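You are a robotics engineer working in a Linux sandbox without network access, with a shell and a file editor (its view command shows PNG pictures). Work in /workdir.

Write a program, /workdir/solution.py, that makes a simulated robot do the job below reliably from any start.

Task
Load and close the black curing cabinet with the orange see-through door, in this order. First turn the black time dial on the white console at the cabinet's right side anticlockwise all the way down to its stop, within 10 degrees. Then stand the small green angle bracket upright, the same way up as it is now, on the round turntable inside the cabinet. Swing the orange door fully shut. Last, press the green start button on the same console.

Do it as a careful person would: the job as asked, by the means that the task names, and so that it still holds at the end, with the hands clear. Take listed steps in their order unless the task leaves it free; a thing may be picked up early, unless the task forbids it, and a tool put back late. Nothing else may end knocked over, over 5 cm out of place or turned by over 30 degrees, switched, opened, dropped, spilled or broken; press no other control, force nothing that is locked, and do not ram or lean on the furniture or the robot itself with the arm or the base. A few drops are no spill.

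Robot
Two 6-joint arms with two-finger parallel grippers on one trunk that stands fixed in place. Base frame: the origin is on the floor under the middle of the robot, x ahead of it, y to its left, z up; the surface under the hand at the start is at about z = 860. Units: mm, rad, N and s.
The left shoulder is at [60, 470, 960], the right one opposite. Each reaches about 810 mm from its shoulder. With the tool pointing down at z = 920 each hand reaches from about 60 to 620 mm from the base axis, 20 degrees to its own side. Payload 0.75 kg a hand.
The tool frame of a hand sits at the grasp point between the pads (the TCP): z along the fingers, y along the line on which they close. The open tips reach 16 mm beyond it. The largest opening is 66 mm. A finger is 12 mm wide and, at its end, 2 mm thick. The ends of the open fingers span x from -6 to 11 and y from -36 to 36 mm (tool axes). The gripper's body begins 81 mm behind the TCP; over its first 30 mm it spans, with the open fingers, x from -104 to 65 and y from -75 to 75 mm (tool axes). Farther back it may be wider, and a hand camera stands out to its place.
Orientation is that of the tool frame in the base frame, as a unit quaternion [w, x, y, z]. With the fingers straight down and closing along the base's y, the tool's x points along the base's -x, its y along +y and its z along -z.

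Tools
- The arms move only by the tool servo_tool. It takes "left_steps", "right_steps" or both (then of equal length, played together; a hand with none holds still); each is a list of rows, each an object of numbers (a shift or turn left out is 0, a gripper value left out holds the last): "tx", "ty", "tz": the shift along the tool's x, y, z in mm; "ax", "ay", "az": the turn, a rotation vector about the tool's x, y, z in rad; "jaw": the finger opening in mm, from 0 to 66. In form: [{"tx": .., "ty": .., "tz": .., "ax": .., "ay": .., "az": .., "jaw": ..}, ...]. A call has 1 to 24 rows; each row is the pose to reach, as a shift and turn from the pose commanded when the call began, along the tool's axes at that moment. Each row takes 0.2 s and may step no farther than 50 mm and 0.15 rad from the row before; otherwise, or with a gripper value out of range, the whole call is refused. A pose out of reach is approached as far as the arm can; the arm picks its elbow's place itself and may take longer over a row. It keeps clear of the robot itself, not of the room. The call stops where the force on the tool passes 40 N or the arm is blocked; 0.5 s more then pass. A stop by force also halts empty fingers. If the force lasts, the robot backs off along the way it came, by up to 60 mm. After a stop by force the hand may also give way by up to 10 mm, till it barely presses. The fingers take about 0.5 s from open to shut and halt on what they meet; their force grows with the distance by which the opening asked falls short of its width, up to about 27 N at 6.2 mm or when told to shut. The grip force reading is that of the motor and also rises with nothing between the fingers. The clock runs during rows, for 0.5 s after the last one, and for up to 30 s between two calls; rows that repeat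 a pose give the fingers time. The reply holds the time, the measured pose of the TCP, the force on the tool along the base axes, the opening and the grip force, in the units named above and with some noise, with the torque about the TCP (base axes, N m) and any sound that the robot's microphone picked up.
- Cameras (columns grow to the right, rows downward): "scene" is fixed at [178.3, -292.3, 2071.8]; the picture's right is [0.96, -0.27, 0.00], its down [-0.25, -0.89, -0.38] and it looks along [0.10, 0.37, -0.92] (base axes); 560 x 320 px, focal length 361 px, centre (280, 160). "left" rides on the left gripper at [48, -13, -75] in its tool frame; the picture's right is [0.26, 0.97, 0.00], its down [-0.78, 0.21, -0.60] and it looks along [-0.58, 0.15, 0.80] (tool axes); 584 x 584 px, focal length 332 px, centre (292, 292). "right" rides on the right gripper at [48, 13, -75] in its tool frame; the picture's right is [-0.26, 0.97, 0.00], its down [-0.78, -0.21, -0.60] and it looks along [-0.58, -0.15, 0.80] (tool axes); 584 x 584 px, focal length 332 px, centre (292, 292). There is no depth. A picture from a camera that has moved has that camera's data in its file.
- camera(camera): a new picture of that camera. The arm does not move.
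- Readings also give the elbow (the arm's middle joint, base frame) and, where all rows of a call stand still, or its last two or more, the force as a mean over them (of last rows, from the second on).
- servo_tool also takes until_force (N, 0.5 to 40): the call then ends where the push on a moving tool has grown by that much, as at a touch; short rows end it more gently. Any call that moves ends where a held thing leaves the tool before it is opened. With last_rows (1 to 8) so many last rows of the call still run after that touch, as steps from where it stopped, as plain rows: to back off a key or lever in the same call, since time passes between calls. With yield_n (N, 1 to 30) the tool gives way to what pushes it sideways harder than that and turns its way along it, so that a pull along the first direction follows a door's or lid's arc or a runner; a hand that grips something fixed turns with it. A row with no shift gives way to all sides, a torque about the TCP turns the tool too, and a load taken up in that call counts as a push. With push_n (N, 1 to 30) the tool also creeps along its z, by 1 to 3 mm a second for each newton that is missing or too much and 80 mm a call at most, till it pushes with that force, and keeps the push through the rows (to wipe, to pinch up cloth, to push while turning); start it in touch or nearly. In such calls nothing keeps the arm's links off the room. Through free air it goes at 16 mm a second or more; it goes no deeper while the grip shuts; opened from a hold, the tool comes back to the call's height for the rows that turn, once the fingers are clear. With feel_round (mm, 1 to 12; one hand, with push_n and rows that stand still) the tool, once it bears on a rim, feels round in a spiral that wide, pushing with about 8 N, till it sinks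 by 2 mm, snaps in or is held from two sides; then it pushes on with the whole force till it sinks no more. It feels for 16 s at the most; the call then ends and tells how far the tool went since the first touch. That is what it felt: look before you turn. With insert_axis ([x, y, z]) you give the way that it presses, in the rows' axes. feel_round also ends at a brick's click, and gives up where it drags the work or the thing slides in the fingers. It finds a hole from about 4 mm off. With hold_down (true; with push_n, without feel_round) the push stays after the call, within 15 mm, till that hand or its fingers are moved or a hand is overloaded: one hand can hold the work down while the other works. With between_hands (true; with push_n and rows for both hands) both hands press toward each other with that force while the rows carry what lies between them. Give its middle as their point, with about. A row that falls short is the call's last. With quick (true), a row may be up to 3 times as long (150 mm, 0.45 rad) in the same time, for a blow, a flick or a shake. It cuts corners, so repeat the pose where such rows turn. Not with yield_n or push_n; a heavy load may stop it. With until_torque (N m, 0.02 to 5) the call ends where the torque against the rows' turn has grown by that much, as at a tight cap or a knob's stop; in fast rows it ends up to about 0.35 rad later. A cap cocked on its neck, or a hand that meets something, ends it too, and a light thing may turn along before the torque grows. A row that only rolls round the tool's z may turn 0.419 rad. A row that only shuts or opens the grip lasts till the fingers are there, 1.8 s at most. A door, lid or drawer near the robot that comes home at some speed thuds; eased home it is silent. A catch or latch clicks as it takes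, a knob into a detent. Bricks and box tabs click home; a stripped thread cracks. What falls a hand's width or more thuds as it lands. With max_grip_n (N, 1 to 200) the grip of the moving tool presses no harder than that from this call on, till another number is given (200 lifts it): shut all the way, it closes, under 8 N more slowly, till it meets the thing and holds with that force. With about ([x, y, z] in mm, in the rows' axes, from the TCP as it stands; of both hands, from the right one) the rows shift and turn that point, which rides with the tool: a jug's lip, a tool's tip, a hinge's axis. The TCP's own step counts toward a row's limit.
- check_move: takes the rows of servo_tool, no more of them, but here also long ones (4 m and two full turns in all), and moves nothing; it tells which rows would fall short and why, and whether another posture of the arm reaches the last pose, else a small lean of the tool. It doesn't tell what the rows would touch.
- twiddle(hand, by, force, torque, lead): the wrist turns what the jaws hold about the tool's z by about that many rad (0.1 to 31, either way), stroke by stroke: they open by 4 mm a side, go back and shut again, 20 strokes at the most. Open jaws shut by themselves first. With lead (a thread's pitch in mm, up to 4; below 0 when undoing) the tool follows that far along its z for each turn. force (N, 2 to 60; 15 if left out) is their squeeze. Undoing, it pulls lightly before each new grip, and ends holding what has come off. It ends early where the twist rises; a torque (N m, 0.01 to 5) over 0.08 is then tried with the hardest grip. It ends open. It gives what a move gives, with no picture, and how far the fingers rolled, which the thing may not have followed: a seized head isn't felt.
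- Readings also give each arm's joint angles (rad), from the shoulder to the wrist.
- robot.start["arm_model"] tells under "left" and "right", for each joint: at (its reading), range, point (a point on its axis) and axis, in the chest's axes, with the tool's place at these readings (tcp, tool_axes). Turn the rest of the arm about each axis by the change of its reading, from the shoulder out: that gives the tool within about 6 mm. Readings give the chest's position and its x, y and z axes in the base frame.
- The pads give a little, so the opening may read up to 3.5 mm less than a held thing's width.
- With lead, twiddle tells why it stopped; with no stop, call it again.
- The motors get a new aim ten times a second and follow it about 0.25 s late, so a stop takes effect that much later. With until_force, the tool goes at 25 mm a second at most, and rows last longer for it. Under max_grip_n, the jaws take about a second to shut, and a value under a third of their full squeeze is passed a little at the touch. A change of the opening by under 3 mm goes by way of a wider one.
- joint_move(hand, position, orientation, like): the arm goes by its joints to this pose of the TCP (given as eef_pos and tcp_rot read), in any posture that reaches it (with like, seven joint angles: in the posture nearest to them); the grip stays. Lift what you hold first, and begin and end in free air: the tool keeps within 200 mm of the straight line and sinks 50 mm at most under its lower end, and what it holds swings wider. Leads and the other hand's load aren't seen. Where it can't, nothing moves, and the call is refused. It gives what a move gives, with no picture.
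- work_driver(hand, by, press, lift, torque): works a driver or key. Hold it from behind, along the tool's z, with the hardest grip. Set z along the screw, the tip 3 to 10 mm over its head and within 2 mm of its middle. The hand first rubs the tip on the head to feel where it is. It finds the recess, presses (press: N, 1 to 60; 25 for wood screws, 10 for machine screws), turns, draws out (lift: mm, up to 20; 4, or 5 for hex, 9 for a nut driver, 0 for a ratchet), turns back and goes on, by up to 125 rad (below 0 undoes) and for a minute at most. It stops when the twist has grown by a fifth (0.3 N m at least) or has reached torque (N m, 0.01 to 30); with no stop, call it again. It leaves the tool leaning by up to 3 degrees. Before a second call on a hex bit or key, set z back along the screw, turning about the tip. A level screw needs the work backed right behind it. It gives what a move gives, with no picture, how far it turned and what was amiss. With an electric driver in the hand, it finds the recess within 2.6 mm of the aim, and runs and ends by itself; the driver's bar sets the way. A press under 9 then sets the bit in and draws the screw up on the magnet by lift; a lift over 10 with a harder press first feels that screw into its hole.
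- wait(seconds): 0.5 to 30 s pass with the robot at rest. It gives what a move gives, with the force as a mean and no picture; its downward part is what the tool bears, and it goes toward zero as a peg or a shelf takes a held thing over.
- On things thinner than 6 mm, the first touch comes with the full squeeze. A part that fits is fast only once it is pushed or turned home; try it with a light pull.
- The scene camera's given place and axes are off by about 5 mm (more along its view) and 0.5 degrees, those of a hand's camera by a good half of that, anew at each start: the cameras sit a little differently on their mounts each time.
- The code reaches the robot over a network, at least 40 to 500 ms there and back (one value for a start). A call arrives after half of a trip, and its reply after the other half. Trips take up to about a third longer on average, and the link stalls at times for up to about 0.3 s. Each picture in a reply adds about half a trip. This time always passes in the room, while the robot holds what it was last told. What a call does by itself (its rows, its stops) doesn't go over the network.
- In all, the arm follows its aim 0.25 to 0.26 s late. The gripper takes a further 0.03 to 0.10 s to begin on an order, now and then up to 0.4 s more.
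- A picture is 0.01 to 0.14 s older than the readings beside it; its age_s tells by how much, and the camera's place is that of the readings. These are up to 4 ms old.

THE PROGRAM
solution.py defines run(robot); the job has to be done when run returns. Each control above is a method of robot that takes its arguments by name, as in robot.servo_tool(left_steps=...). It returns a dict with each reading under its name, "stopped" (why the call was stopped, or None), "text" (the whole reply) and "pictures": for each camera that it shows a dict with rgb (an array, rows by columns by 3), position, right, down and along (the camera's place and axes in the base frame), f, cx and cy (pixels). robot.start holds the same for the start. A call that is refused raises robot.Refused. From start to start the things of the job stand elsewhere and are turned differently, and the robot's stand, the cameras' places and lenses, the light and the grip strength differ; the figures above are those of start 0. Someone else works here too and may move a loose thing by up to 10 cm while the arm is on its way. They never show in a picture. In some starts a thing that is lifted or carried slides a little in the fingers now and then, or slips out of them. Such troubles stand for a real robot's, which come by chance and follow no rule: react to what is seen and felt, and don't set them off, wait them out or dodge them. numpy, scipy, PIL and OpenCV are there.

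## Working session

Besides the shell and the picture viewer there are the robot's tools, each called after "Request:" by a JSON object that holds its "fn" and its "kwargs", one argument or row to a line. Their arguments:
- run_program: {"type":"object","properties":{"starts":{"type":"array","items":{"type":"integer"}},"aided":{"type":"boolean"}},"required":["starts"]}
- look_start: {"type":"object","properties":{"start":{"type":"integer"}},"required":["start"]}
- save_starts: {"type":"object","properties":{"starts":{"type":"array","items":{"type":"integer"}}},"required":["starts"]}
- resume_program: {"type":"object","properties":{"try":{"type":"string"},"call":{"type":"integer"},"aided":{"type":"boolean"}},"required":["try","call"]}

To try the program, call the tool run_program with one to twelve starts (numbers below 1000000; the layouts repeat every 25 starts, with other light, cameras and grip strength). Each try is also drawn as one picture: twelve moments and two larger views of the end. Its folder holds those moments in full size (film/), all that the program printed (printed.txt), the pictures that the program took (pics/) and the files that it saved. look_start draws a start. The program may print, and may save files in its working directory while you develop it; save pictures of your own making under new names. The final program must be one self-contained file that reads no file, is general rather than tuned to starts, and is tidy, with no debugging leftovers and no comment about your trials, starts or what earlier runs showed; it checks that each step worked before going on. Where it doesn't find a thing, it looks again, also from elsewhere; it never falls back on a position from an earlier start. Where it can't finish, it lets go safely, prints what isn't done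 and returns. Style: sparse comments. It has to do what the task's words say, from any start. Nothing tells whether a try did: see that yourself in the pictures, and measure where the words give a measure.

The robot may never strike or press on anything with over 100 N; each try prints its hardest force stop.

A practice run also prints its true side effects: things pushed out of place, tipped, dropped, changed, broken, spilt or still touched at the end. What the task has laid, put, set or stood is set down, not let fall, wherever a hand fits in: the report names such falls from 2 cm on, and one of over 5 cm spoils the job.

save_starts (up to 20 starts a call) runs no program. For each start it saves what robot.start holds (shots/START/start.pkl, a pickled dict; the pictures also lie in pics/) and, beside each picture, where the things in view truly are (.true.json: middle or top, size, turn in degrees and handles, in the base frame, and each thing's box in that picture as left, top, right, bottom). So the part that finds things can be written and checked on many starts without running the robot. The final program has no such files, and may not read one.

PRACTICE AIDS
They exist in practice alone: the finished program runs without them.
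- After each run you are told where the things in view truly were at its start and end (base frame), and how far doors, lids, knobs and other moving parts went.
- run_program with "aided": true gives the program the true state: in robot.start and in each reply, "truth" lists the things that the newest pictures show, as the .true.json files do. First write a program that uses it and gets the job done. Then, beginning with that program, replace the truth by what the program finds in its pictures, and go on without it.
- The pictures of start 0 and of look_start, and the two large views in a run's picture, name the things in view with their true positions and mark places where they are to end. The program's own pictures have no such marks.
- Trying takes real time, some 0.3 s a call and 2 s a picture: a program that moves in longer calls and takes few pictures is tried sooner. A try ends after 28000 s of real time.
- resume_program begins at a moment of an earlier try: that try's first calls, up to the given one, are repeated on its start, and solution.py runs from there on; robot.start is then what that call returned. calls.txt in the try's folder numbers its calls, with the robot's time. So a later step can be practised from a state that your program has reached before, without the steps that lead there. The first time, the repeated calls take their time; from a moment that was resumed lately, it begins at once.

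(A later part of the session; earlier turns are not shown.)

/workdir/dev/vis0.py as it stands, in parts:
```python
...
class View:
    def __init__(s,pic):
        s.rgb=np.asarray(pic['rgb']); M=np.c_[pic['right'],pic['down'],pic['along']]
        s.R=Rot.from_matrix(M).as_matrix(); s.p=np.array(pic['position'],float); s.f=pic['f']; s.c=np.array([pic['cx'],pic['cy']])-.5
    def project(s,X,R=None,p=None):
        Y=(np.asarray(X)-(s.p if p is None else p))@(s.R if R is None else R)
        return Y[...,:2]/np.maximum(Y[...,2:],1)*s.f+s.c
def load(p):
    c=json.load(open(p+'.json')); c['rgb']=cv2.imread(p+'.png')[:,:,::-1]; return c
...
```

View /tmp/v/a.png

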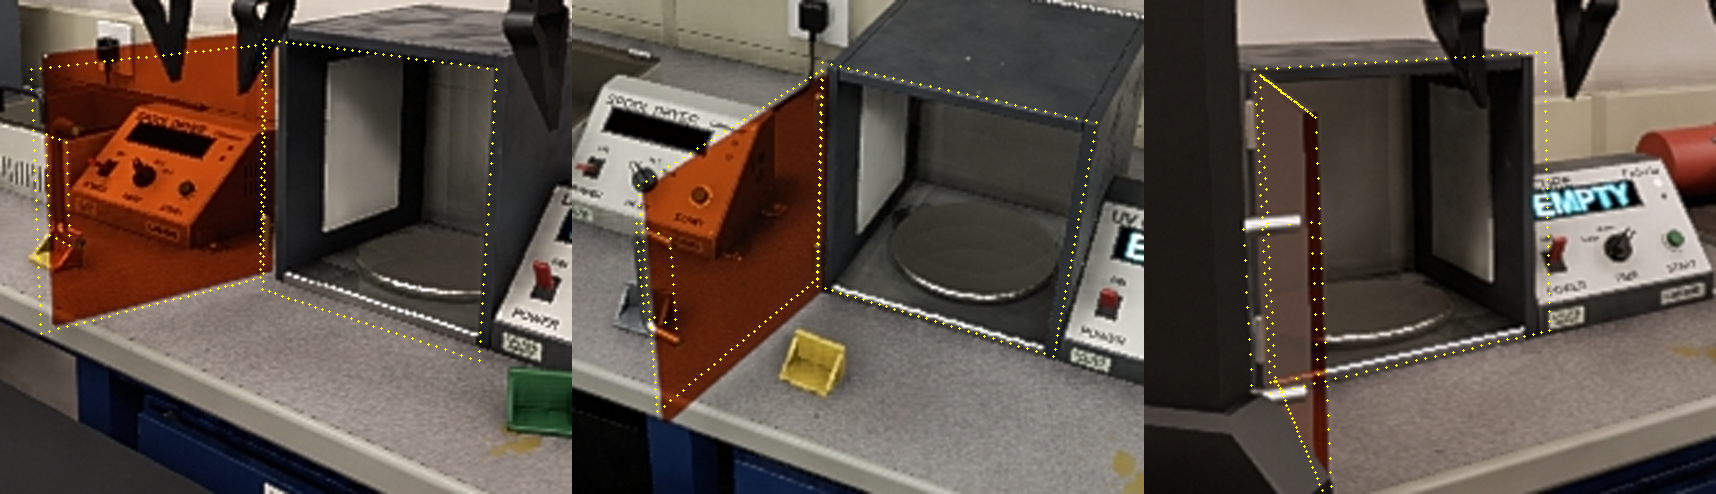

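```bash
cd /workdir; python3 - <<'E'
import sys,pickle; sys.path.insert(0,'dev')
from vis0 import *
def crop(f,x,y,w,sc):
    im=cv2.imread(f)[::-1,::-1]; im=cv2.resize(np.ascontiguousarray(im[max(y-w,0):y+w,max(x-w,0):x+w]),(400,400),interpolation=cv2.INTER_CUBIC); return (255*(im/255.)**.7).astype('u1')
P='runs/004_start4/pics/'
ims=[crop(P+'041_right.png',315,400,90,0),crop(P+'034_left.png',220,500,55,0),crop(P+'026_right.png',50,480,55,0),crop('shots/5/pics/000_right.png',110,425,50,0)]
OUT=pickle.load(open('/tmp/fits2.pkl','rb'))
# rectify dial at several heights from one frontal and oblique views
row=[]
for o in [o for o in OUT if o[0]==12 and o[1] in (9,22,23,25)][:4]:
    s,i,v,R,p=o[:5]; c=v.project([0,0,10],R,p); w=int(24*v.f/np.linalg.norm(p-[0,0,10])); x,y=int(c[0]),int(c[1])
    im=cv2.resize(np.ascontiguousarray(v.rgb[y-w:y+w,x-w:x+w,::-1]),(400,400),interpolation=cv2.INTER_CUBIC); im=(255*(im/255.)**.5).astype('u1')
    d=np.array([np.sin(np.radians(50)),np.cos(np.radians(50)),0]); e=np.array([d[1],-d[0],0])
    t=np.linspace(0,6.28,40); pts=[np.c_[13.7*np.cos(t),13.7*np.sin(t),0*t+6]]
    for sgn in (-1,1): pts.append(np.array([d*a+e*4*sgn+[0,0,20] for a in np.linspace(-14,14,12)]))
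    for u in (v.project(np.vstack(pts),R,p)-[x-w,y-w]+.5)*200/w: cv2.circle(im,(int(u[0]),int(u[1])),1,(0,255,255),-1)
    row.append(im[::-1,::-1])
cv2.imwrite('/tmp/v/a.png',np.vstack([np.hstack(ims),np.hstack(row)]))
# triangulate pointer
A=np.zeros((3,3)); b=np.zeros(3)
for s,i,v,R,p,*_ in OUT:
    c=v.project([5,4,19],R,p); k=v.f/np.linalg.norm(p); yy,xx=np.mgrid[:584,:584]; g=v.rgb.min(2)
    n,lab,st,cen=cv2.connectedComponentsWithStats((g>130).astype('u1')); j=[j for j in range(1,n) if 8<st[j,4]/k**2<50 and np.linalg.norm(cen[j]-c)<5*k]
    if j: d=R@np.r_[(cen[j[0]]-v.c)/v.f,1]; d/=np.linalg.norm(d); M=np.eye(3)-np.outer(d,d); A+=M; b+=M@p
X=np.linalg.solve(A,b); print(X,np.degrees(np.arctan2(X[0],X[1])),np.trace(A)/2)
E
```

```text
[ 6.41251965  5.1293124  25.01274272] 51.3440237375446 14.999999999999998
```

View /tmp/v/a.png

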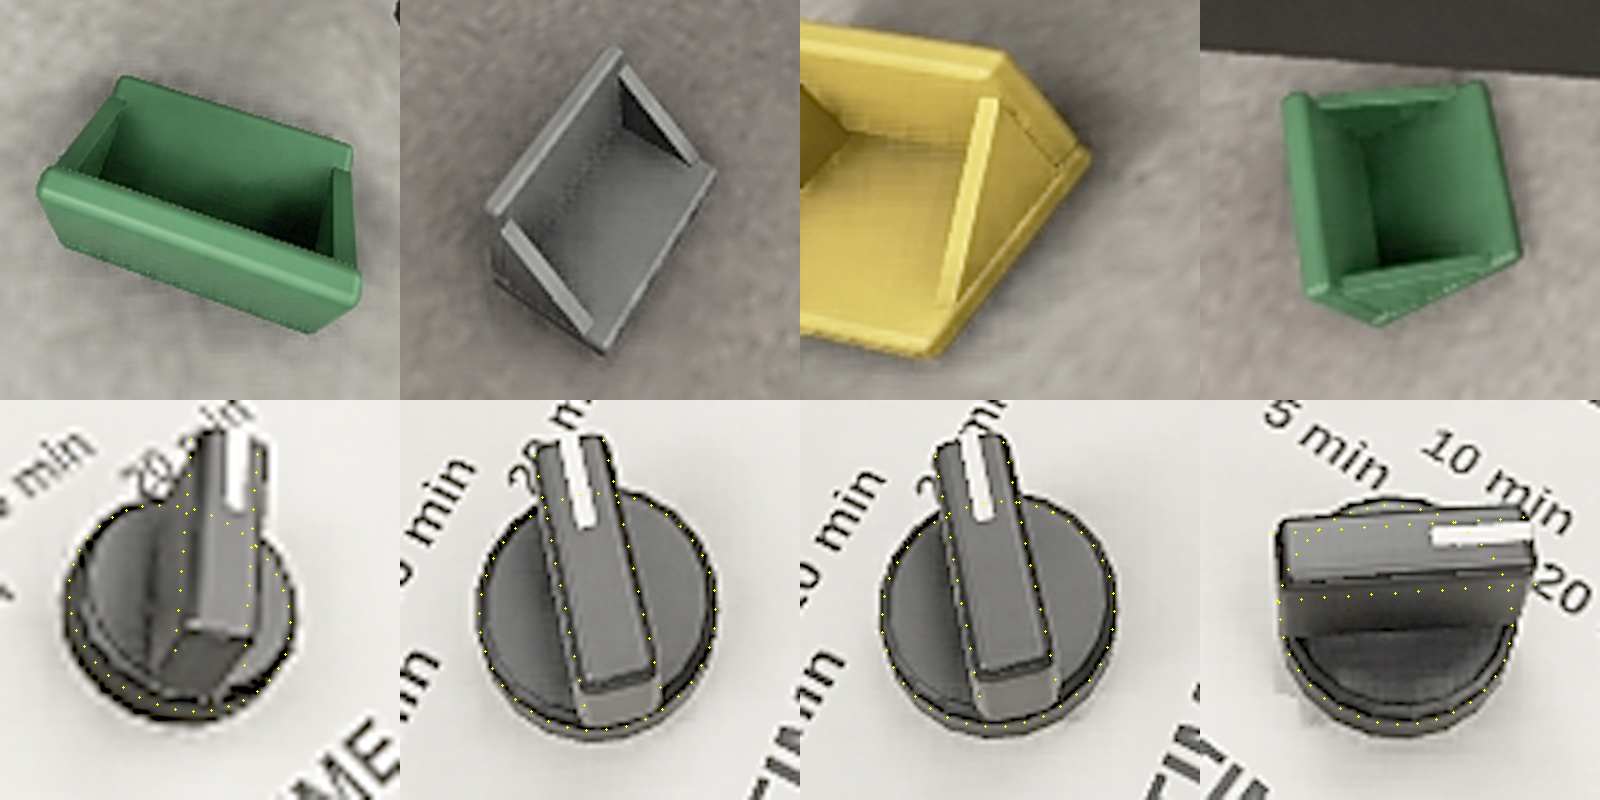

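```bash
cd /workdir; mkdir -p src; cat > src/a_geometry.py <<'E'
"""Sets the curing cabinet's dial, loads the green bracket, shuts the door and starts the cure.

Places are 4x4 poses in the cabinet's frame: its origin is on the bench under the dial's pivot, x points
into the cabinet, y to its left and z up. The console's face serves as a target on which each arm learns
where the cabinet stands and how far its joints are from their readings.
"""
from collections import namedtuple
from itertools import product

import cv2
import numpy as np
from scipy.ndimage import map_coordinates
from scipy.optimize import least_squares
from scipy.spatial.transform import Rotation

DEG = np.pi / 180
X, Y, Z = 0, 1, 2


class Trouble(Exception):
    """A step did not go as planned."""


def spin(axis, angle):
    angle = np.asarray(angle, float)
    pose = np.tile(np.eye(4), angle.shape + (1, 1))
    i, j = (axis + 1) % 3, (axis + 2) % 3
    pose[..., i, i] = pose[..., j, j] = np.cos(angle)
    pose[..., j, i] = np.sin(angle)
    pose[..., i, j] = -np.sin(angle)
    return pose


def shift(x, y, z):
    offset = np.stack(np.broadcast_arrays(x, y, z), -1)
    pose = np.tile(np.eye(4), offset.shape[:-1] + (1, 1))
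    pose[..., :3, 3] = offset
    return pose


def pose_of(turn, place=(0, 0, 0)):
    pose = shift(*place)
    pose[:3, :3] = Rotation.from_rotvec(turn).as_matrix()
    return pose


def turn_of(pose):
    return Rotation.from_matrix(pose[..., :3, :3]).as_rotvec()


def nudge(pose, change):
    """Turns a pose about its own origin and shifts it, both in the outer frame's axes."""
    moved = pose_of(change[:3]) @ pose
    moved[:3, 3] = pose[:3, 3] + change[3:]
    return moved


def difference(pose, other):
    return np.r_[turn_of(pose @ inv(other)), pose[:3, 3] - other[:3, 3]]


def apply(pose, points):
    points = np.asarray(points, float)
    if points.ndim == 1:
        return pose[..., :3, :3] @ points + pose[..., :3, 3]
    return points @ np.swapaxes(pose[..., :3, :3], -1, -2) + pose[..., None, :3, 3]


def pointing(yaw, pitch, roll=0.0):
    """A tool whose fingers point along the compass direction yaw, pitch below level."""
    return spin(Z, yaw) @ spin(Y, np.pi / 2 + np.asarray(pitch)) @ spin(Z, roll)


def between(first, last):
    change = difference(last, first)
    count = int(max(norm(change[3:]) / 8, norm(change[:3]) / 0.05)) + 2
    return np.array([nudge(first, change * part) for part in np.linspace(0, 1, count)])


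def heading_of(pose):
    return np.arctan2(pose[..., 1, 0], pose[..., 0, 0])


def wrap(angle):
    return (angle + np.pi) % (2 * np.pi) - np.pi


def block(low, high, pose=np.eye(4)):
    low, high = np.array(low, float), np.array(high, float)
    return inv(pose @ shift(*(low + high) / 2)), (high - low) / 2


def distance(points, blocks):
    nearest = np.full(points.shape[:-1], np.inf)
    for into, half in blocks:
        out = np.abs(points @ into[:3, :3].T + into[:3, 3]) - half
        nearest = np.minimum(nearest, norm(np.maximum(out, 0), axis=-1) + np.minimum(out.max(-1), 0))
    return nearest


inv, norm = np.linalg.inv, np.linalg.norm

BENCH_HEIGHT = 860.0
BENCH_EDGE = -232.0

# The console's face: origin at the dial's pivot, x to the right, y up the slope, z out of the face.
PANEL = shift(0, 0, 58) @ spin(Z, -90 * DEG) @ spin(X, 48 * DEG)
FACE = (-97.0, 97.0, -38.0, 92.3)
DISPLAY = (-77.9, 53.7, 42.7, 75.4)
SWITCH_PLATE = (-77.4, -57.7, -11.9, 11.9)
BUTTON = np.array([67.6, 0.0, 7.5])
RIB_TOP = 25.0
DIAL_STOP = -50 * DEG

PLATE = np.array([88.0, 220.0, 22.0])
HINGE = np.array([-36.0, 338.0, 0.0])
DOOR_WIDTH, DOOR_BOTTOM, DOOR_TOP = 236.0, 13.0, 249.0

# A bracket: origin under its middle, x toward its upright leg, y along its length.
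BRACKET = np.array([(x, y, z) for y in (-24.6, 24.6) for x, z in
                    ((-17.6, 0.4), (17.6, 0.4), (17.6, 35.6), (13.2, 35.6), (-17.6, 4.8))])

SUPPORTS = [block((-900, -1500, -200), (900, 1500, 0)),
            block((-27, 100, 0), (205, 340, 12)),
            block((3, 135, 0), (173, 305, 22))]
FURNITURE = [block((-28, 100, 0), (205, 114, 250)),
             block((-28, 326, 0), (205, 340, 250)),
             block((-28, 100, 238), (205, 340, 250)),
             block((190, 100, 0), (205, 340, 250)),
             block((-100, -41, -60), (100, 95, 0), PANEL),
             block((-28, -112, 0), (130, 100, 28)),
             block((62, -100, 0), (130, 100, 130)),
             block((-78, -12, 0), (-57, 18, 24), PANEL),
             block((-35, -1500, 0), (400, -215, 170)),
             block((-35, 390, 0), (400, 1500, 135)),
             block((-20, -1500, 560), (400, 1500, 900)),
             block((240, -1500, 0), (400, 1500, 900))]
CONTROLS = [block((-15, -15, 0), (15, 15, RIB_TOP), PANEL), block((56, -12, 0), (80, 12, 8), PANEL)]


def door_pose(angle):
    """The door's outer face lies in x = 0 of this pose and runs from the hinge along -y."""
    return shift(*HINGE) @ spin(Z, -np.asarray(angle))


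DOOR = [block((0, -DOOR_WIDTH - 1, 0), (6, 0, DOOR_TOP)), block((-43, -213, 76), (0, -199, 186))]


def door_blocks(angle):
    return [(into @ inv(door_pose(angle)), half) for into, half in DOOR]


def bracket_block(pose):
    return block((-18, -25, 0), (18, 25, 36), pose)


def in_cabinet(place):
    return place[X] > -50 and 112 < place[Y] < 328
E
cat > src/b_vision.py <<'E'


def outline(left, right, bottom, top, counts, bright_side, height):
    """Rows of x, y, outward normal, the normal's bright side and the edge's low and high z."""
    rows = []
    for part in np.linspace(0.06, 0.94, counts[0]):
        x = left + part * (right - left)
        rows += [(x, bottom, 0, -1), (x, top, 0, 1)]
    for part in np.linspace(0.06, 0.94, counts[1]):
        y = bottom + part * (top - bottom)
        rows += [(left, y, -1, 0), (right, y, 1, 0)]
    return [row + (bright_side, 0, height) for row in rows]


def ring(x, radius, count, low, high):
    return [(x + radius * np.cos(a), radius * np.sin(a), np.cos(a), np.sin(a), 1, low, high)
            for a in np.arange(count) * 2 * np.pi / count]


CONSOLE_EDGES = np.array(outline(*FACE, (36, 24), -1, 0) + outline(*DISPLAY, (28, 8), 1, 0.2)
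                         + outline(*SWITCH_PLATE, (5, 5), 1, 0.7) + ring(0, 13.65, 24, 0, 7.9)
                         + ring(BUTTON[X], 9, 16, 1.2, 7.1))

# A finger at +y, measured from its inner face: its silhouette's edges with their outward sides, and its hull.
FINGER_EDGES = (((9.1, 2.7, 15.4), (15.3, 15.6, -15), (1, 0, 0.2), 12),
                ((9.1, -0.2, 15.4), (-0.3, -0.2, 15.4), (0, 0, 1), 6),
                ((-0.3, -0.2, 15.4), (-11.5, 2.9, -15), (-1, 0, 0.2), 12))
FINGER_HULL = np.array([(x, y, z) for z, xs, ys in ((15.6, (-0.5, 9.3), (-0.3, 3)), (-15, (-11.5, 15.5), (-0.3, 16)),
                                                    (-48, (-24, 23), (-0.3, 32)), (-66, (-26, 21), (-0.3, 32)))
                        for x in xs for y in ys])


def on_finger(points, jaw, side):
    return (np.asarray(points, float) + (0, jaw / 2, 0)) * (1, side, 1)


def console_edges(eye):
    flat, normal = CONSOLE_EDGES[:, :2], CONSOLE_EDGES[:, 2:4]
    faces_away = ((flat - eye[:2]) * normal).sum(1) > 0
    zero = np.zeros(len(flat))
    return (np.c_[flat, np.where(faces_away, CONSOLE_EDGES[:, 6], CONSOLE_EDGES[:, 5])],
            np.c_[-normal[:, 1], normal[:, 0], zero], np.c_[normal * CONSOLE_EDGES[:, 4:5], zero])


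def finger_edges(jaw):
    rows = []
    for side, (first, last, outward, count) in product((1, -1), FINGER_EDGES):
        first, last = on_finger(first, jaw, side), on_finger(last, jaw, side)
        rows += [(first + part * (last - first), (last - first) / norm(last - first), outward)
                 for part in np.linspace(0.12, 0.88, count)]
    return tuple(np.array(column, float) for column in zip(*rows))


def camera_pose(picture):
    axes = np.c_[picture["right"], picture["down"], picture["along"]]
    return pose_of(Rotation.from_matrix(axes).as_rotvec(), picture["position"])


def colour_mask(rgb, name):
    red, green, blue = np.moveaxis(cv2.GaussianBlur(rgb.astype(np.float32), (0, 0), 0.7), -1, 0)
    if name == "green":
        return (green > 1.2 * red + 4) & (green > 1.12 * blue + 3)
    if name == "yellow":
        return (green > 1.55 * blue + 8) & (red > 0.95 * green) & (red < 1.5 * green)
    if name == "orange":
        return (red > 1.7 * green + 4) & (red > 2.4 * blue + 6)
    return (blue > red + 35) & (green > red + 28) & (green > 0.72 * blue) & (blue > 0.95 * green) & (blue > 130)


class View:
    """A picture with its camera's pose; blind marks what the fingers hide."""

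    def __init__(self, picture, pose):
        self.rgb = np.ascontiguousarray(picture["rgb"])
        self.pose = pose
        self.focal = picture["f"]
        self.centre = np.array([picture["cx"], picture["cy"]]) - 0.5
        self.blind = np.zeros(self.rgb.shape[:2], np.uint8)

    def project(self, points, pose=None):
        seen = apply(inv(self.pose if pose is None else pose), points)
        return seen[..., :2] / np.maximum(seen[..., 2:], 5) * self.focal + self.centre

    def at_height(self, pixel, height):
        ray = self.pose[:3, :3] @ np.r_[(pixel - self.centre) / self.focal, 1]
        return self.pose[:3, 3] + ray * (height - self.pose[Z, 3]) / min(ray[Z], -1e-3)

    def scale_at(self, point):
        return self.focal / max(apply(inv(self.pose), point)[Z], 5)

    def cover(self, pixels):
        mask = np.zeros_like(self.blind)
        cv2.fillConvexPoly(mask, cv2.convexHull(np.round(np.clip(pixels, -2e4, 2e4)).astype(np.int32)), 1)
        return mask

    def hide_fingers(self, mount, jaw):
        hidden = sum(self.cover(self.project(on_finger(FINGER_HULL, jaw, side), mount)) for side in (1, -1))
        self.blind = cv2.dilate(hidden, np.ones((9, 9), np.uint8))

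    def sample(self, image, pixels, outside=np.nan):
        return map_coordinates(image, [pixels[..., 1], pixels[..., 0]], order=1, cval=outside)

    def shows(self, pixels):
        return self.sample(self.blind.astype(np.float32), pixels, 1.0) < 0.01

    def blobs(self, colour, gap=3):
        mask = cv2.morphologyEx(colour_mask(self.rgb, colour).astype(np.uint8), cv2.MORPH_CLOSE,
                                np.ones((gap, gap), np.uint8))
        count, labels, stats, middles = cv2.connectedComponentsWithStats(mask)
        return labels, [(i, stats[i, cv2.CC_STAT_AREA], middles[i]) for i in range(1, count)
                        if stats[i, cv2.CC_STAT_AREA] >= 12]

    def find_steps(self, grey, pixels, normals, reach):
        """The strongest dark-to-bright step along each normal: its offset and its height."""
        wide = 3 if reach < 5 else 5
        along = np.arange(-2 * reach - wide, 2 * reach + wide + 1) / 2
        profile = self.sample(grey, pixels[:, None] + normals[:, None] * along[:, None])
        total = np.cumsum(np.nan_to_num(profile), 1)
        step = (total[:, 2 * wide:] - 2 * total[:, wide:-wide] + total[:, :-2 * wide]) / wide
        along = along[wide:-wide] + 0.25
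        best = np.clip((step * (1 - 0.3 * (along / reach) ** 2)).argmax(1), 1, len(along) - 2)
        before, peak, after = (step[np.arange(len(best)), best + k] for k in (-1, 0, 1))
        fine = np.clip((before - after) / (2 * np.minimum(before - 2 * peak + after, -1e-6)), -1, 1)
        return along[best] + fine / 2, np.where(np.isnan(profile).any(1), 0, peak)

    def fit_edges(self, grey, edges, pose, spread):
        """Refines a camera pose on a model's edges. Gives it with its information, hits and visible edges."""
        first, prior = pose, np.diag(1 / np.square(spread))
        for reach in (22, 12, 6, 3, 2):
            points, tangents, bright = edges(pose[:3, 3])
            pixels = self.project(points, pose)
            normals = (self.project(points + tangents, pose) - pixels)[:, ::-1] * (-1, 1)
            normals /= norm(normals, axis=1, keepdims=True) + 1e-9
            normals *= np.sign(((self.project(points + bright, pose) - pixels) * normals).sum(1, keepdims=True))
            offset, height = self.find_steps(grey, pixels, normals, reach)
            found = pixels + normals * offset[:, None]
            usable = (height > 25) & self.shows(found)
            for count in range(7):
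                miss = ((self.project(points, pose) - found) * normals).sum(1)
                seen = apply(inv(pose), points)
                depth = np.maximum(seen[:, 2:], 5)
                slope = np.c_[normals, -(normals * seen[:, :2]).sum(1) / depth[:, 0]] * self.focal / depth
                slope = slope @ pose[:3, :3].T
                jacobian = np.c_[np.cross(slope, points - pose[:3, 3]), -slope]
                scale = max(reach / 3 * 0.75 ** count, 0.4)
                weight = usable / (1 + (miss / scale) ** 2) ** 2 / scale ** 2
                information = jacobian.T @ (jacobian * weight[:, None]) + prior
                pull = jacobian.T @ (weight * miss) + prior @ difference(pose, first)
                pose = nudge(pose, -np.linalg.solve(information, pull))
        return pose, information, (usable & (abs(miss) < 1)).sum(), self.shows(pixels).sum()

    def fit_mount(self, mount, jaw):
        """The camera's pose on the tool as the fingertips show it, and the share of their edges seen."""
        grey = cv2.GaussianBlur(np.minimum(self.rgb.max(2), 110).astype(np.float32), (0, 0), 0.6)
        edges = finger_edges(jaw)
        fits = [self.fit_edges(grey, lambda eye: edges, nudge(mount, np.array([0, 0, 0, x, y, 0])),
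                               [1e-4] * 3 + [4] * 3) for x, y in ((0, 0), (3, 3), (3, -3), (-3, 3), (-3, -3))]
        pose, _, hits, _ = max(fits, key=lambda fit: fit[2])
        return pose, hits / len(edges[0])

    def fit_console(self):
        """The camera's pose before the console's face and its covariance, or None."""
        grey = cv2.GaussianBlur(self.rgb.min(2).astype(np.float32), (0, 0), 0.6)
        expected = inv(PANEL) @ self.pose
        best = None
        for x, y in sorted(product(range(-48, 49, 16), range(-32, 33, 16)), key=norm):
            fit = self.fit_edges(grey, console_edges, shift(x, y, 0) @ expected, [0.06] * 3 + [30] * 3)
            if best is None or fit[2] > best[2]:
                best = fit
            if best[2] > max(0.75 * best[3], 100):
                break
        pose, information, hits, visible = best
        if hits < max(0.6 * visible, 90) or norm(difference(pose, expected)[:3]) > 0.25:
            return None
        return pose, inv(information)

    def display_places(self):
        """Where a lit display may be, likeliest first."""
        height = apply(PANEL, (0, 59, 0))[Z]
        found = []
        for _, area, middle in self.blobs("cyan", gap=max(3, self.rgb.shape[0] // 50))[1]:
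            place = self.at_height(middle, height)
            size = area / self.scale_at(place) ** 2
            if 150 < size < 6000:
                found.append((size, place))
        return [place for _, place in sorted(found, key=lambda item: -item[0])]

    def dial_angle(self):
        """The white pointer's angle, clockwise from up, or None."""
        angles = np.arange(-180, 180) * DEG
        along = np.linspace(4.5, 11.5, 6)
        poses = PANEL @ spin(Z, -angles)

        def shade(x, y):
            pixels = self.project(apply(poses, np.c_[np.full(6, x), y, np.full(6, RIB_TOP)]))
            return np.where(self.shows(pixels), self.sample(grey, pixels), np.nan).mean(1)

        grey = self.rgb.min(2).astype(np.float32)
        dark = np.max([shade(-2.9, along), shade(2.9, along), shade(0, 3 - along)], axis=0)
        contrast = np.nan_to_num(shade(0, along) - dark)
        if contrast.max() < 35:
            return None
        strong = np.maximum(contrast - 0.6 * contrast.max(), 0)
        return np.angle((strong * np.exp(1j * angles)).sum())

    def door_angle(self):
        """The angle at which the door covers the orange pixels best, or None."""
        vote = np.where(self.blind, 0, np.where(colour_mask(self.rgb, "orange"), 1, -1))
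        leaf = [(3, y, z) for y in np.linspace(0, -DOOR_WIDTH, 12) for z in np.linspace(DOOR_BOTTOM, DOOR_TOP, 12)]
        angles = np.arange(-3, 110, 0.5) * DEG
        scores = []
        for points in apply(door_pose(angles), leaf):
            points = points[apply(inv(self.pose), points)[:, Z] > 25]
            scores.append(vote[self.cover(self.project(points)) > 0].sum() if len(points) else 0)
        return angles[np.argmax(scores)] if max(scores) > 2000 else None

    def bracket_places(self, colour):
        """Places of bracket-sized patches on the bench or in the cabinet, biggest first."""
        found = []
        for _, area, middle in self.blobs(colour)[1]:
            place = self.at_height(middle, 16)
            if in_cabinet(place):
                place = self.at_height(middle, PLATE[Z] + 16)
            size = area / self.scale_at(place) ** 2
            on_bench = BENCH_EDGE - 30 < place[X] < -25 or (place[X] < 60 and -230 < place[Y] < -125)
            if 450 < size < 5000 and (on_bench and abs(place[Y]) < 700 or in_cabinet(place) and place[X] < 200):
                found.append((size, place))
        return [place for _, place in sorted(found, key=lambda item: -item[0])]

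    def bracket_outline(self, colour, place, within):
        """Points on the unhidden convex outline of the patch nearest to a place, or None."""
        labels, blobs = self.blobs(colour)
        scale, pixel = self.scale_at(place), self.project(place)
        near = [(norm(middle - pixel), label) for label, area, middle in blobs
                if area > 450 * scale ** 2 and norm(middle - pixel) < within * scale]
        if not near:
            return None
        patch = (labels == min(near)[1]).astype(np.uint8)
        corners = cv2.convexHull(cv2.findNonZero(patch))[:, 0].astype(float)
        corners = np.vstack([corners, corners[:1]])
        run = np.r_[0, np.cumsum(norm(np.diff(corners, axis=0), axis=1))]
        stops = np.linspace(0, run[-1], 80, endpoint=False)
        points = np.c_[np.interp(stops, run, corners[:, 0]), np.interp(stops, run, corners[:, 1])]
        hidden = cv2.dilate(self.blind, np.ones((5, 5), np.uint8), borderValue=1).astype(np.float32)
        gap = cv2.distanceTransform(1 - patch, cv2.DIST_L2, 3)
        points = points[(self.sample(hidden, points, 1.0) < 0.01) & (self.sample(gap, points) < 3 * scale)]
        return points if len(points) > 30 else None

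    def fit_bracket(self, points, pose, spread):
        """Fits a bracket's silhouette, free by spread along its own axes. Gives the pose and the miss in mm."""
        scale = self.scale_at(pose[:3, 3])
        middle = shift(0, 0, 16)

        def moved(change):
            return pose @ middle @ pose_of(change[:3], change[3:]) @ inv(middle)

        def misses(change):
            corners = self.project(apply(moved(change * spread), BRACKET))
            hull = corners[cv2.convexHull(corners.astype(np.float32), returnPoints=False)[:, 0]]
            normals = (np.roll(hull, -1, 0) - hull)[:, ::-1] * (1, -1)
            normals /= norm(normals, axis=1, keepdims=True) + 1e-9
            return np.r_[(points @ normals.T - (hull * normals).sum(1)).max(1) / scale, change]

        fit = least_squares(misses, np.zeros(6), loss="soft_l1", max_nfev=25, ftol=1e-3, diff_step=1e-3)
        return moved(fit.x * spread), np.sqrt(np.mean(fit.fun[:-6] ** 2) + np.sum(fit.x ** 2) / len(points))

    def find_bracket(self, colour, place, within, upright=np.eye(4)):
        """The best fitting pose of a bracket that rests near a place and its miss, or None."""
        points = self.bracket_outline(colour, place, within)
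        if points is None:
            return None
        floor = place[Z] - 16
        x, y, _ = self.at_height((points.min(0) + points.max(0)) / 2, place[Z])
        spread = np.array([0.01, 0.01, 0.6, 25, 25, 3])
        fits = [self.fit_bracket(points, shift(x, y, floor) @ spin(Z, heading), spread)
                for heading in np.arange(12) * 30 * DEG]
        return min(fits, key=lambda fit: fit[1])
E
cat src/a_geometry.py src/b_vision.py > /tmp/ab.py
cat > dev/t_vis.py <<'E'
import sys,pickle,json,time; sys.path.insert(0,'/tmp')
from ab import *
np.set_printoptions(suppress=True,linewidth=200)
def truth(s):
    T={}
    for c in ['scene','left','right']:
        for t in json.load(open(f'shots/{s}/pics/000_{c}.true.json'))['things']: T[(t['name'],tuple(t.get('centre',t.get('top'))))]=t
    return list(T.values())
if __name__=='__main__':
  for s in range(40):
    d=pickle.load(open(f'shots/{s}/start.pkl','rb')); th=truth(s)
    D=np.array([t for t in th if t['name']=='curing cabinet time dial'][0]['pivot'])-[0,0,58]
    br=[t for t in th if t['name']=='resin bracket' and t['yaw'] not in(-95,-88)][0]
    line=f'{s:2d}'
    for c in ['scene','left','right']:
        v=View(d['pictures'][c],shift(*-D)@camera_pose(d['pictures'][c]))
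        line+=f' |{c[0]} '+' '.join(str((p[:2]-apply(PANEL,(-12,59,0))[:2]).round().astype(int)) for p in v.display_places())
        if c=='scene':
            line+=' G'+' '.join(str((p[:2]+D[:2]-br['centre'][:2]).round().astype(int)) for p in v.bracket_places('green')); continue
        tool=pose_of(Rotation.from_quat(np.roll(d[c+'_tcp_rot'],-1)).as_rotvec(),d[c+'_eef_pos']); m0=inv(tool)@camera_pose(d['pictures'][c])
        m,share=v.fit_mount(m0,66); v.hide_fingers(m,66); line+=' m%.2f'%share
        f=v.fit_console()
        if f:
            v.pose=PANEL@f[0]; a=v.dial_angle(); line+=' dial %s'%(a and round(a/DEG))
            r=v.find_bracket('green',np.array(br['centre'])-D-[0,0,2],40)
            if r: line+=' B%s %.0f miss %.2f'%((r[0][:3,3]+D-br['centre']+[0,0,18]).round(1),wrap(heading_of(r[0])-(br['yaw']+90)*DEG)/DEG,r[1])
        a=v.door_angle(); line+=' door %s'%(a and round(a/DEG))
    print(line)
E
time python3 dev/t_vis.py
```

```text
 0 |s [7 3] G[7 6] |l [20 43] m0.97 door 106 |r [  101 -1148] m1.00 door None
 1 |s [ 8 -7] G[ 9 -2] |l  m0.83 door 98 |r [-11  34] m0.92 dial 51 door None
 2 |s [ -8 -21] G[-4  8] |l  m0.68 door None |r [-15  18] m1.00 dial 55 B[  2.5  -0.  -16.8] 0 miss 0.84 door None
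 3 |s [-11  -2] G[-7 -2] |l  m1.00 door 102 |r  m0.93 door None
 4 |s [ -5 -19] G[-5 -2] |l  m0.88 door None |r [56  2] m0.80 dial 52 B[ 2.9 -2.  -9.1] -0 miss 0.48 door None
 5 |s  G[ 3 14] |l  m0.92 door 93 |r [ -3 -12] m0.58 dial 51 B[ 1.3  2.5 -5.1] 0 miss 0.42 door None
 6 |s [-14   8] G[-3 21] |l  m1.00 door None |r [15 -7] m0.97 dial None B[ 17.6  -7.2 -27.8] -0 miss 1.09 door None
 7 |s [-39  33] G[-13  28] |l  m0.80 door 102 |r [-19  -1] m0.70 dial 51 B[-0.3 -0.6 -2.7] -1 miss 0.28 door None
 8 |s [ -9 -27] G[-6  0] |l  m0.75 door None |r [ 9 43] m0.97 dial 57 B[  7.1   6.6 -24.4] 1 miss 1.08 door None
 9 |s [  6 -34] G[ 7 -8] |l  m0.72 door None |r [-20  19] [-22 -38] m0.75 dial 51 door None
10 |s [-2  2] G[ 1 15] |l [-10  25] m0.97 door 100 |r [8 2] m0.92 dial 51 B[  6.2  -1.8 -16.5] -0 miss 0.72 door None
11 |s  G[-1  4] |l  m0.65 door None |r [-27  14] m0.70 dial 51 B[  4.8  -6.1 -19.2] 0 miss 0.79 door None
12 |s [-7 -9] G[-3  9] |l  m0.78 door None |r [-10 -12] m1.00 dial 52 B[ 10.7  -1.6 -18.2] 1 miss 0.80 door None
13 |s [-14 -11] G[-5  9] |l  m0.68 door None |r [-7  7] m0.98 dial 50 B[  3.8  -6.  -13. ] 1 miss 0.55 door None
14 |s [ 3 -6] G[3 2] |l  m0.68 door None |r [ 41 -20] m1.00 dial 51 door None
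15 |s [ -5 -20] G[-1  2] |l  m0.77 door None |r [-1 18] m0.97 dial 50 B[ 3.2  1.7 -8.2] -0 miss 0.47 door None
16 |s [-7 -6] G[-4  9] |l  m0.70 door None |r [1 9] m0.90 dial 63 B[ 2.  -4.5  0.1] 179 miss 0.58 door None
17 |s [-1 28] [ -2 -33] G[-3  3] |l  m0.67 door 102 |r [-24   5] m0.90 dial 51 B[  5.5  -4.2 -14.4] 1 miss 0.62 door None
18 |s [-14   1] G[-9  9] |l  m0.93 door 96 |r [26 -9] m0.83 dial 52 B[  6.7  -0.1 -15.7] 0 miss 0.89 door None
19 |s [ -9 -12] G[ 1 18] |l  m0.65 door None |r [25 -8] m0.78 dial 51 door None
20 |s [ 10 -38] G[10 -7] |l  m0.68 door None |r [22 -7] m0.90 dial 53 B[  3.7  -0.8 -12.2] 0 miss 0.53 door None
21 |s [-6  5] G[-7  9] |l [-8 46] m1.00 door 96 |r [ 28 -11] m0.73 dial 49 B[ 13.9 -10.1 -13.5] -2 miss 0.83 door None
22 |s [18 15] G[21  4] |l  m0.85 door 101 |r [ 4 -9] m0.90 dial 51 B[ 0.1  0.2 -1.4] 0 miss 0.37 door None
23 |s [-19  -9] G[-17  -1] |l  m0.55 door None |r [-2  2] m0.90 dial 55 B[ 16.5  -8.  -34.1] -2 miss 1.37 door None
24 |s [ -6 -31] G[-4 -1] |l  m0.95 door None |r [-4 14] m0.80 dial 50 B[  7.3  -5.5 -18.1] -1 miss 0.80 door None
25 |s [ 4 15] G[11  8] |l [21 32] m0.98 door 108 |r [  206 -1164] m0.87 door None
26 |s [-3 -5] G[-2 -3] |l  m0.97 door 96 |r [-18  32] m0.97 dial 51 B[ 2.3  0.9 -6.8] 0 miss 0.38 door None
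27 |s [ -8 -14] G[-4 11] |l  m0.63 door None |r [-10  24] m0.73 dial 58 B[  3.8  -0.6 -16.8] 0 miss 0.87 door None
28 |s [-1  1] G[0 5] |l  m0.87 door 104 |r [ -9 -12] m0.90 dial 52 B[  3.2   0.  -10.5] 1 miss 0.51 door None
29 |s [-19  11] G[-17   1] |l  m0.75 door None |r [41 -2] m1.00 dial 52 B[ 0.3 -1.1 -4.1] -0 miss 0.35 door None
30 |s  G[ 5 11] |l  m0.92 door 92 |r  m0.85 dial 55 B[  5.1   4.4 -11.6] 1 miss 0.62 door None
31 |s [-3 -4] G[3 1] |l  m0.77 door None |r [43 36] m0.70 dial 50 B[ 14.7 -12.4 -21.3] -1 miss 1.12 door None
32 |s [ -3 -13] G[0 0] |l  m0.83 door 102 |r [-16 -13] m0.92 dial 56 B[ 3.2 -1.3 -8.8] -1 miss 0.58 door None
33 |s [ -9 -14] G[-5  5] |l  m0.80 door None |r [ 5 35] m1.00 dial 54 B[  3.7   4.5 -15. ] 1 miss 0.68 door None
34 |s [-15  -6] G[-13   7] |l  m0.68 door None |r [-16  -2] m0.98 dial 52 B[3.5 0.4 0.1] 107 miss 0.52 door None
35 |s [  0 -31] G[ 3 -8] |l  m0.65 door None |r [ 9 -1] m0.95 dial 51 B[ 1.4  0.4 -7.9] 0 miss 0.60 door None
36 |s [-10 -36] G[-7  0] |l  m0.77 door None |r [-24  17] m0.98 dial 54 B[  8.6  -5.  -24.7] 2 miss 0.95 door None
37 |s [ 6 -8] G[10 19] |l  m0.70 door None |r [-14 -21] m0.87 dial 49 B[ 12.1   1.9 -19.9] 0 miss 1.19 door None
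38 |s [ -6 -13] G[3 8] |l  m0.80 door None |r [-9 32] m0.60 dial 54 B[ 3.2 -2.  -4.3] -1 miss 0.64 door None
39 |s [-6 29] [ -6 -33] G[-2 -1] |l  m0.78 door None |r [  3 -24] m0.98 dial 52 B[  4.3   8.6 -14.6] 0 miss 0.67 door None
real	0m47.698s
user	0m45.478s
sys	0m0.961s
```

```bash
cd /workdir; ls; cat src/a_geometry.py
```

```text
dev
pics
runs
shots
solution.py
src
start0
"""Sets the curing cabinet's dial, loads the green bracket, shuts the door and starts the cure.

Places are 4x4 poses in the cabinet's frame: its origin is on the bench under the dial's pivot, x points
into the cabinet, y to its left and z up. The console's face serves as a target on which each arm learns
where the cabinet stands and how far its joints are from their readings.
"""
from collections import namedtuple
from itertools import product

import cv2
import numpy as np
from scipy.ndimage import map_coordinates
from scipy.optimize import least_squares
from scipy.spatial.transform import Rotation

DEG = np.pi / 180
X, Y, Z = 0, 1, 2


class Trouble(Exception):
    """A step did not go as planned."""


def spin(axis, angle):
    angle = np.asarray(angle, float)
    pose = np.tile(np.eye(4), angle.shape + (1, 1))
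    i, j = (axis + 1) % 3, (axis + 2) % 3
    pose[..., i, i] = pose[..., j, j] = np.cos(angle)
    pose[..., j, i] = np.sin(angle)
    pose[..., i, j] = -np.sin(angle)
    return pose


def shift(x, y, z):
    offset = np.stack(np.broadcast_arrays(x, y, z), -1)
    pose = np.tile(np.eye(4), offset.shape[:-1] + (1, 1))
    pose[..., :3, 3] = offset
    return pose


def pose_of(turn, place=(0, 0, 0)):
    pose = shift(*place)
    pose[:3, :3] = Rotation.from_rotvec(turn).as_matrix()
    return pose


def turn_of(pose):
    return Rotation.from_matrix(pose[..., :3, :3]).as_rotvec()


def nudge(pose, change):
    """Turns a pose about its own origin and shifts it, both in the outer frame's axes."""
    moved = pose_of(change[:3]) @ pose
    moved[:3, 3] = pose[:3, 3] + change[3:]
    return moved


def difference(pose, other):
    return np.r_[turn_of(pose @ inv(other)), pose[:3, 3] - other[:3, 3]]


def apply(pose, points):
    points = np.asarray(points, float)
    if points.ndim == 1:
        return pose[..., :3, :3] @ points + pose[..., :3, 3]
    return points @ np.swapaxes(pose[..., :3, :3], -1, -2) + pose[..., None, :3, 3]


def pointing(yaw, pitch, roll=0.0):
    """A tool whose fingers point along the compass direction yaw, pitch below level."""
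    return spin(Z, yaw) @ spin(Y, np.pi / 2 + np.asarray(pitch)) @ spin(Z, roll)


def between(first, last):
    change = difference(last, first)
    count = int(max(norm(change[3:]) / 8, norm(change[:3]) / 0.05)) + 2
    return np.array([nudge(first, change * part) for part in np.linspace(0, 1, count)])


def heading_of(pose):
    return np.arctan2(pose[..., 1, 0], pose[..., 0, 0])


def wrap(angle):
    return (angle + np.pi) % (2 * np.pi) - np.pi


def block(low, high, pose=np.eye(4)):
    low, high = np.array(low, float), np.array(high, float)
    return inv(pose @ shift(*(low + high) / 2)), (high - low) / 2


def distance(points, blocks):
    nearest = np.full(points.shape[:-1], np.inf)
    for into, half in blocks:
        out = np.abs(points @ into[:3, :3].T + into[:3, 3]) - half
        nearest = np.minimum(nearest, norm(np.maximum(out, 0), axis=-1) + np.minimum(out.max(-1), 0))
    return nearest


inv, norm = np.linalg.inv, np.linalg.norm

BENCH_HEIGHT = 860.0
BENCH_EDGE = -232.0

# The console's face: origin at the dial's pivot, x to the right, y up the slope, z out of the face.
PANEL = shift(0, 0, 58) @ spin(Z, -90 * DEG) @ spin(X, 48 * DEG)
FACE = (-97.0, 97.0, -38.0, 92.3)
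DISPLAY = (-77.9, 53.7, 42.7, 75.4)
SWITCH_PLATE = (-77.4, -57.7, -11.9, 11.9)
BUTTON = np.array([67.6, 0.0, 7.5])
RIB_TOP = 25.0
DIAL_STOP = -50 * DEG

PLATE = np.array([88.0, 220.0, 22.0])
HINGE = np.array([-36.0, 338.0, 0.0])
DOOR_WIDTH, DOOR_BOTTOM, DOOR_TOP = 236.0, 13.0, 249.0

# A bracket: origin under its middle, x toward its upright leg, y along its length.
BRACKET = np.array([(x, y, z) for y in (-24.6, 24.6) for x, z in
                    ((-17.6, 0.4), (17.6, 0.4), (17.6, 35.6), (13.2, 35.6), (-17.6, 4.8))])

SUPPORTS = [block((-900, -1500, -200), (900, 1500, 0)),
            block((-27, 100, 0), (205, 340, 12)),
            block((3, 135, 0), (173, 305, 22))]
FURNITURE = [block((-28, 100, 0), (205, 114, 250)),
             block((-28, 326, 0), (205, 340, 250)),
             block((-28, 100, 238), (205, 340, 250)),
             block((190, 100, 0), (205, 340, 250)),
             block((-100, -41, -60), (100, 95, 0), PANEL),
             block((-28, -112, 0), (130, 100, 28)),
             block((62, -100, 0), (130, 100, 130)),
             block((-78, -12, 0), (-57, 18, 24), PANEL),
             block((-35, -1500, 0), (400, -215, 170)),
             block((-35, 390, 0), (400, 1500, 135)),
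             block((-20, -1500, 560), (400, 1500, 900)),
             block((240, -1500, 0), (400, 1500, 900))]
CONTROLS = [block((-15, -15, 0), (15, 15, RIB_TOP), PANEL), block((56, -12, 0), (80, 12, 8), PANEL)]


def door_pose(angle):
    """The door's outer face lies in x = 0 of this pose and runs from the hinge along -y."""
    return shift(*HINGE) @ spin(Z, -np.asarray(angle))


DOOR = [block((0, -DOOR_WIDTH - 1, 0), (6, 0, DOOR_TOP)), block((-43, -213, 76), (0, -199, 186))]


def door_blocks(angle):
    return [(into @ inv(door_pose(angle)), half) for into, half in DOOR]


def bracket_block(pose):
    return block((-18, -25, 0), (18, 25, 36), pose)


def in_cabinet(place):
    return place[X] > -50 and 112 < place[Y] < 328
```

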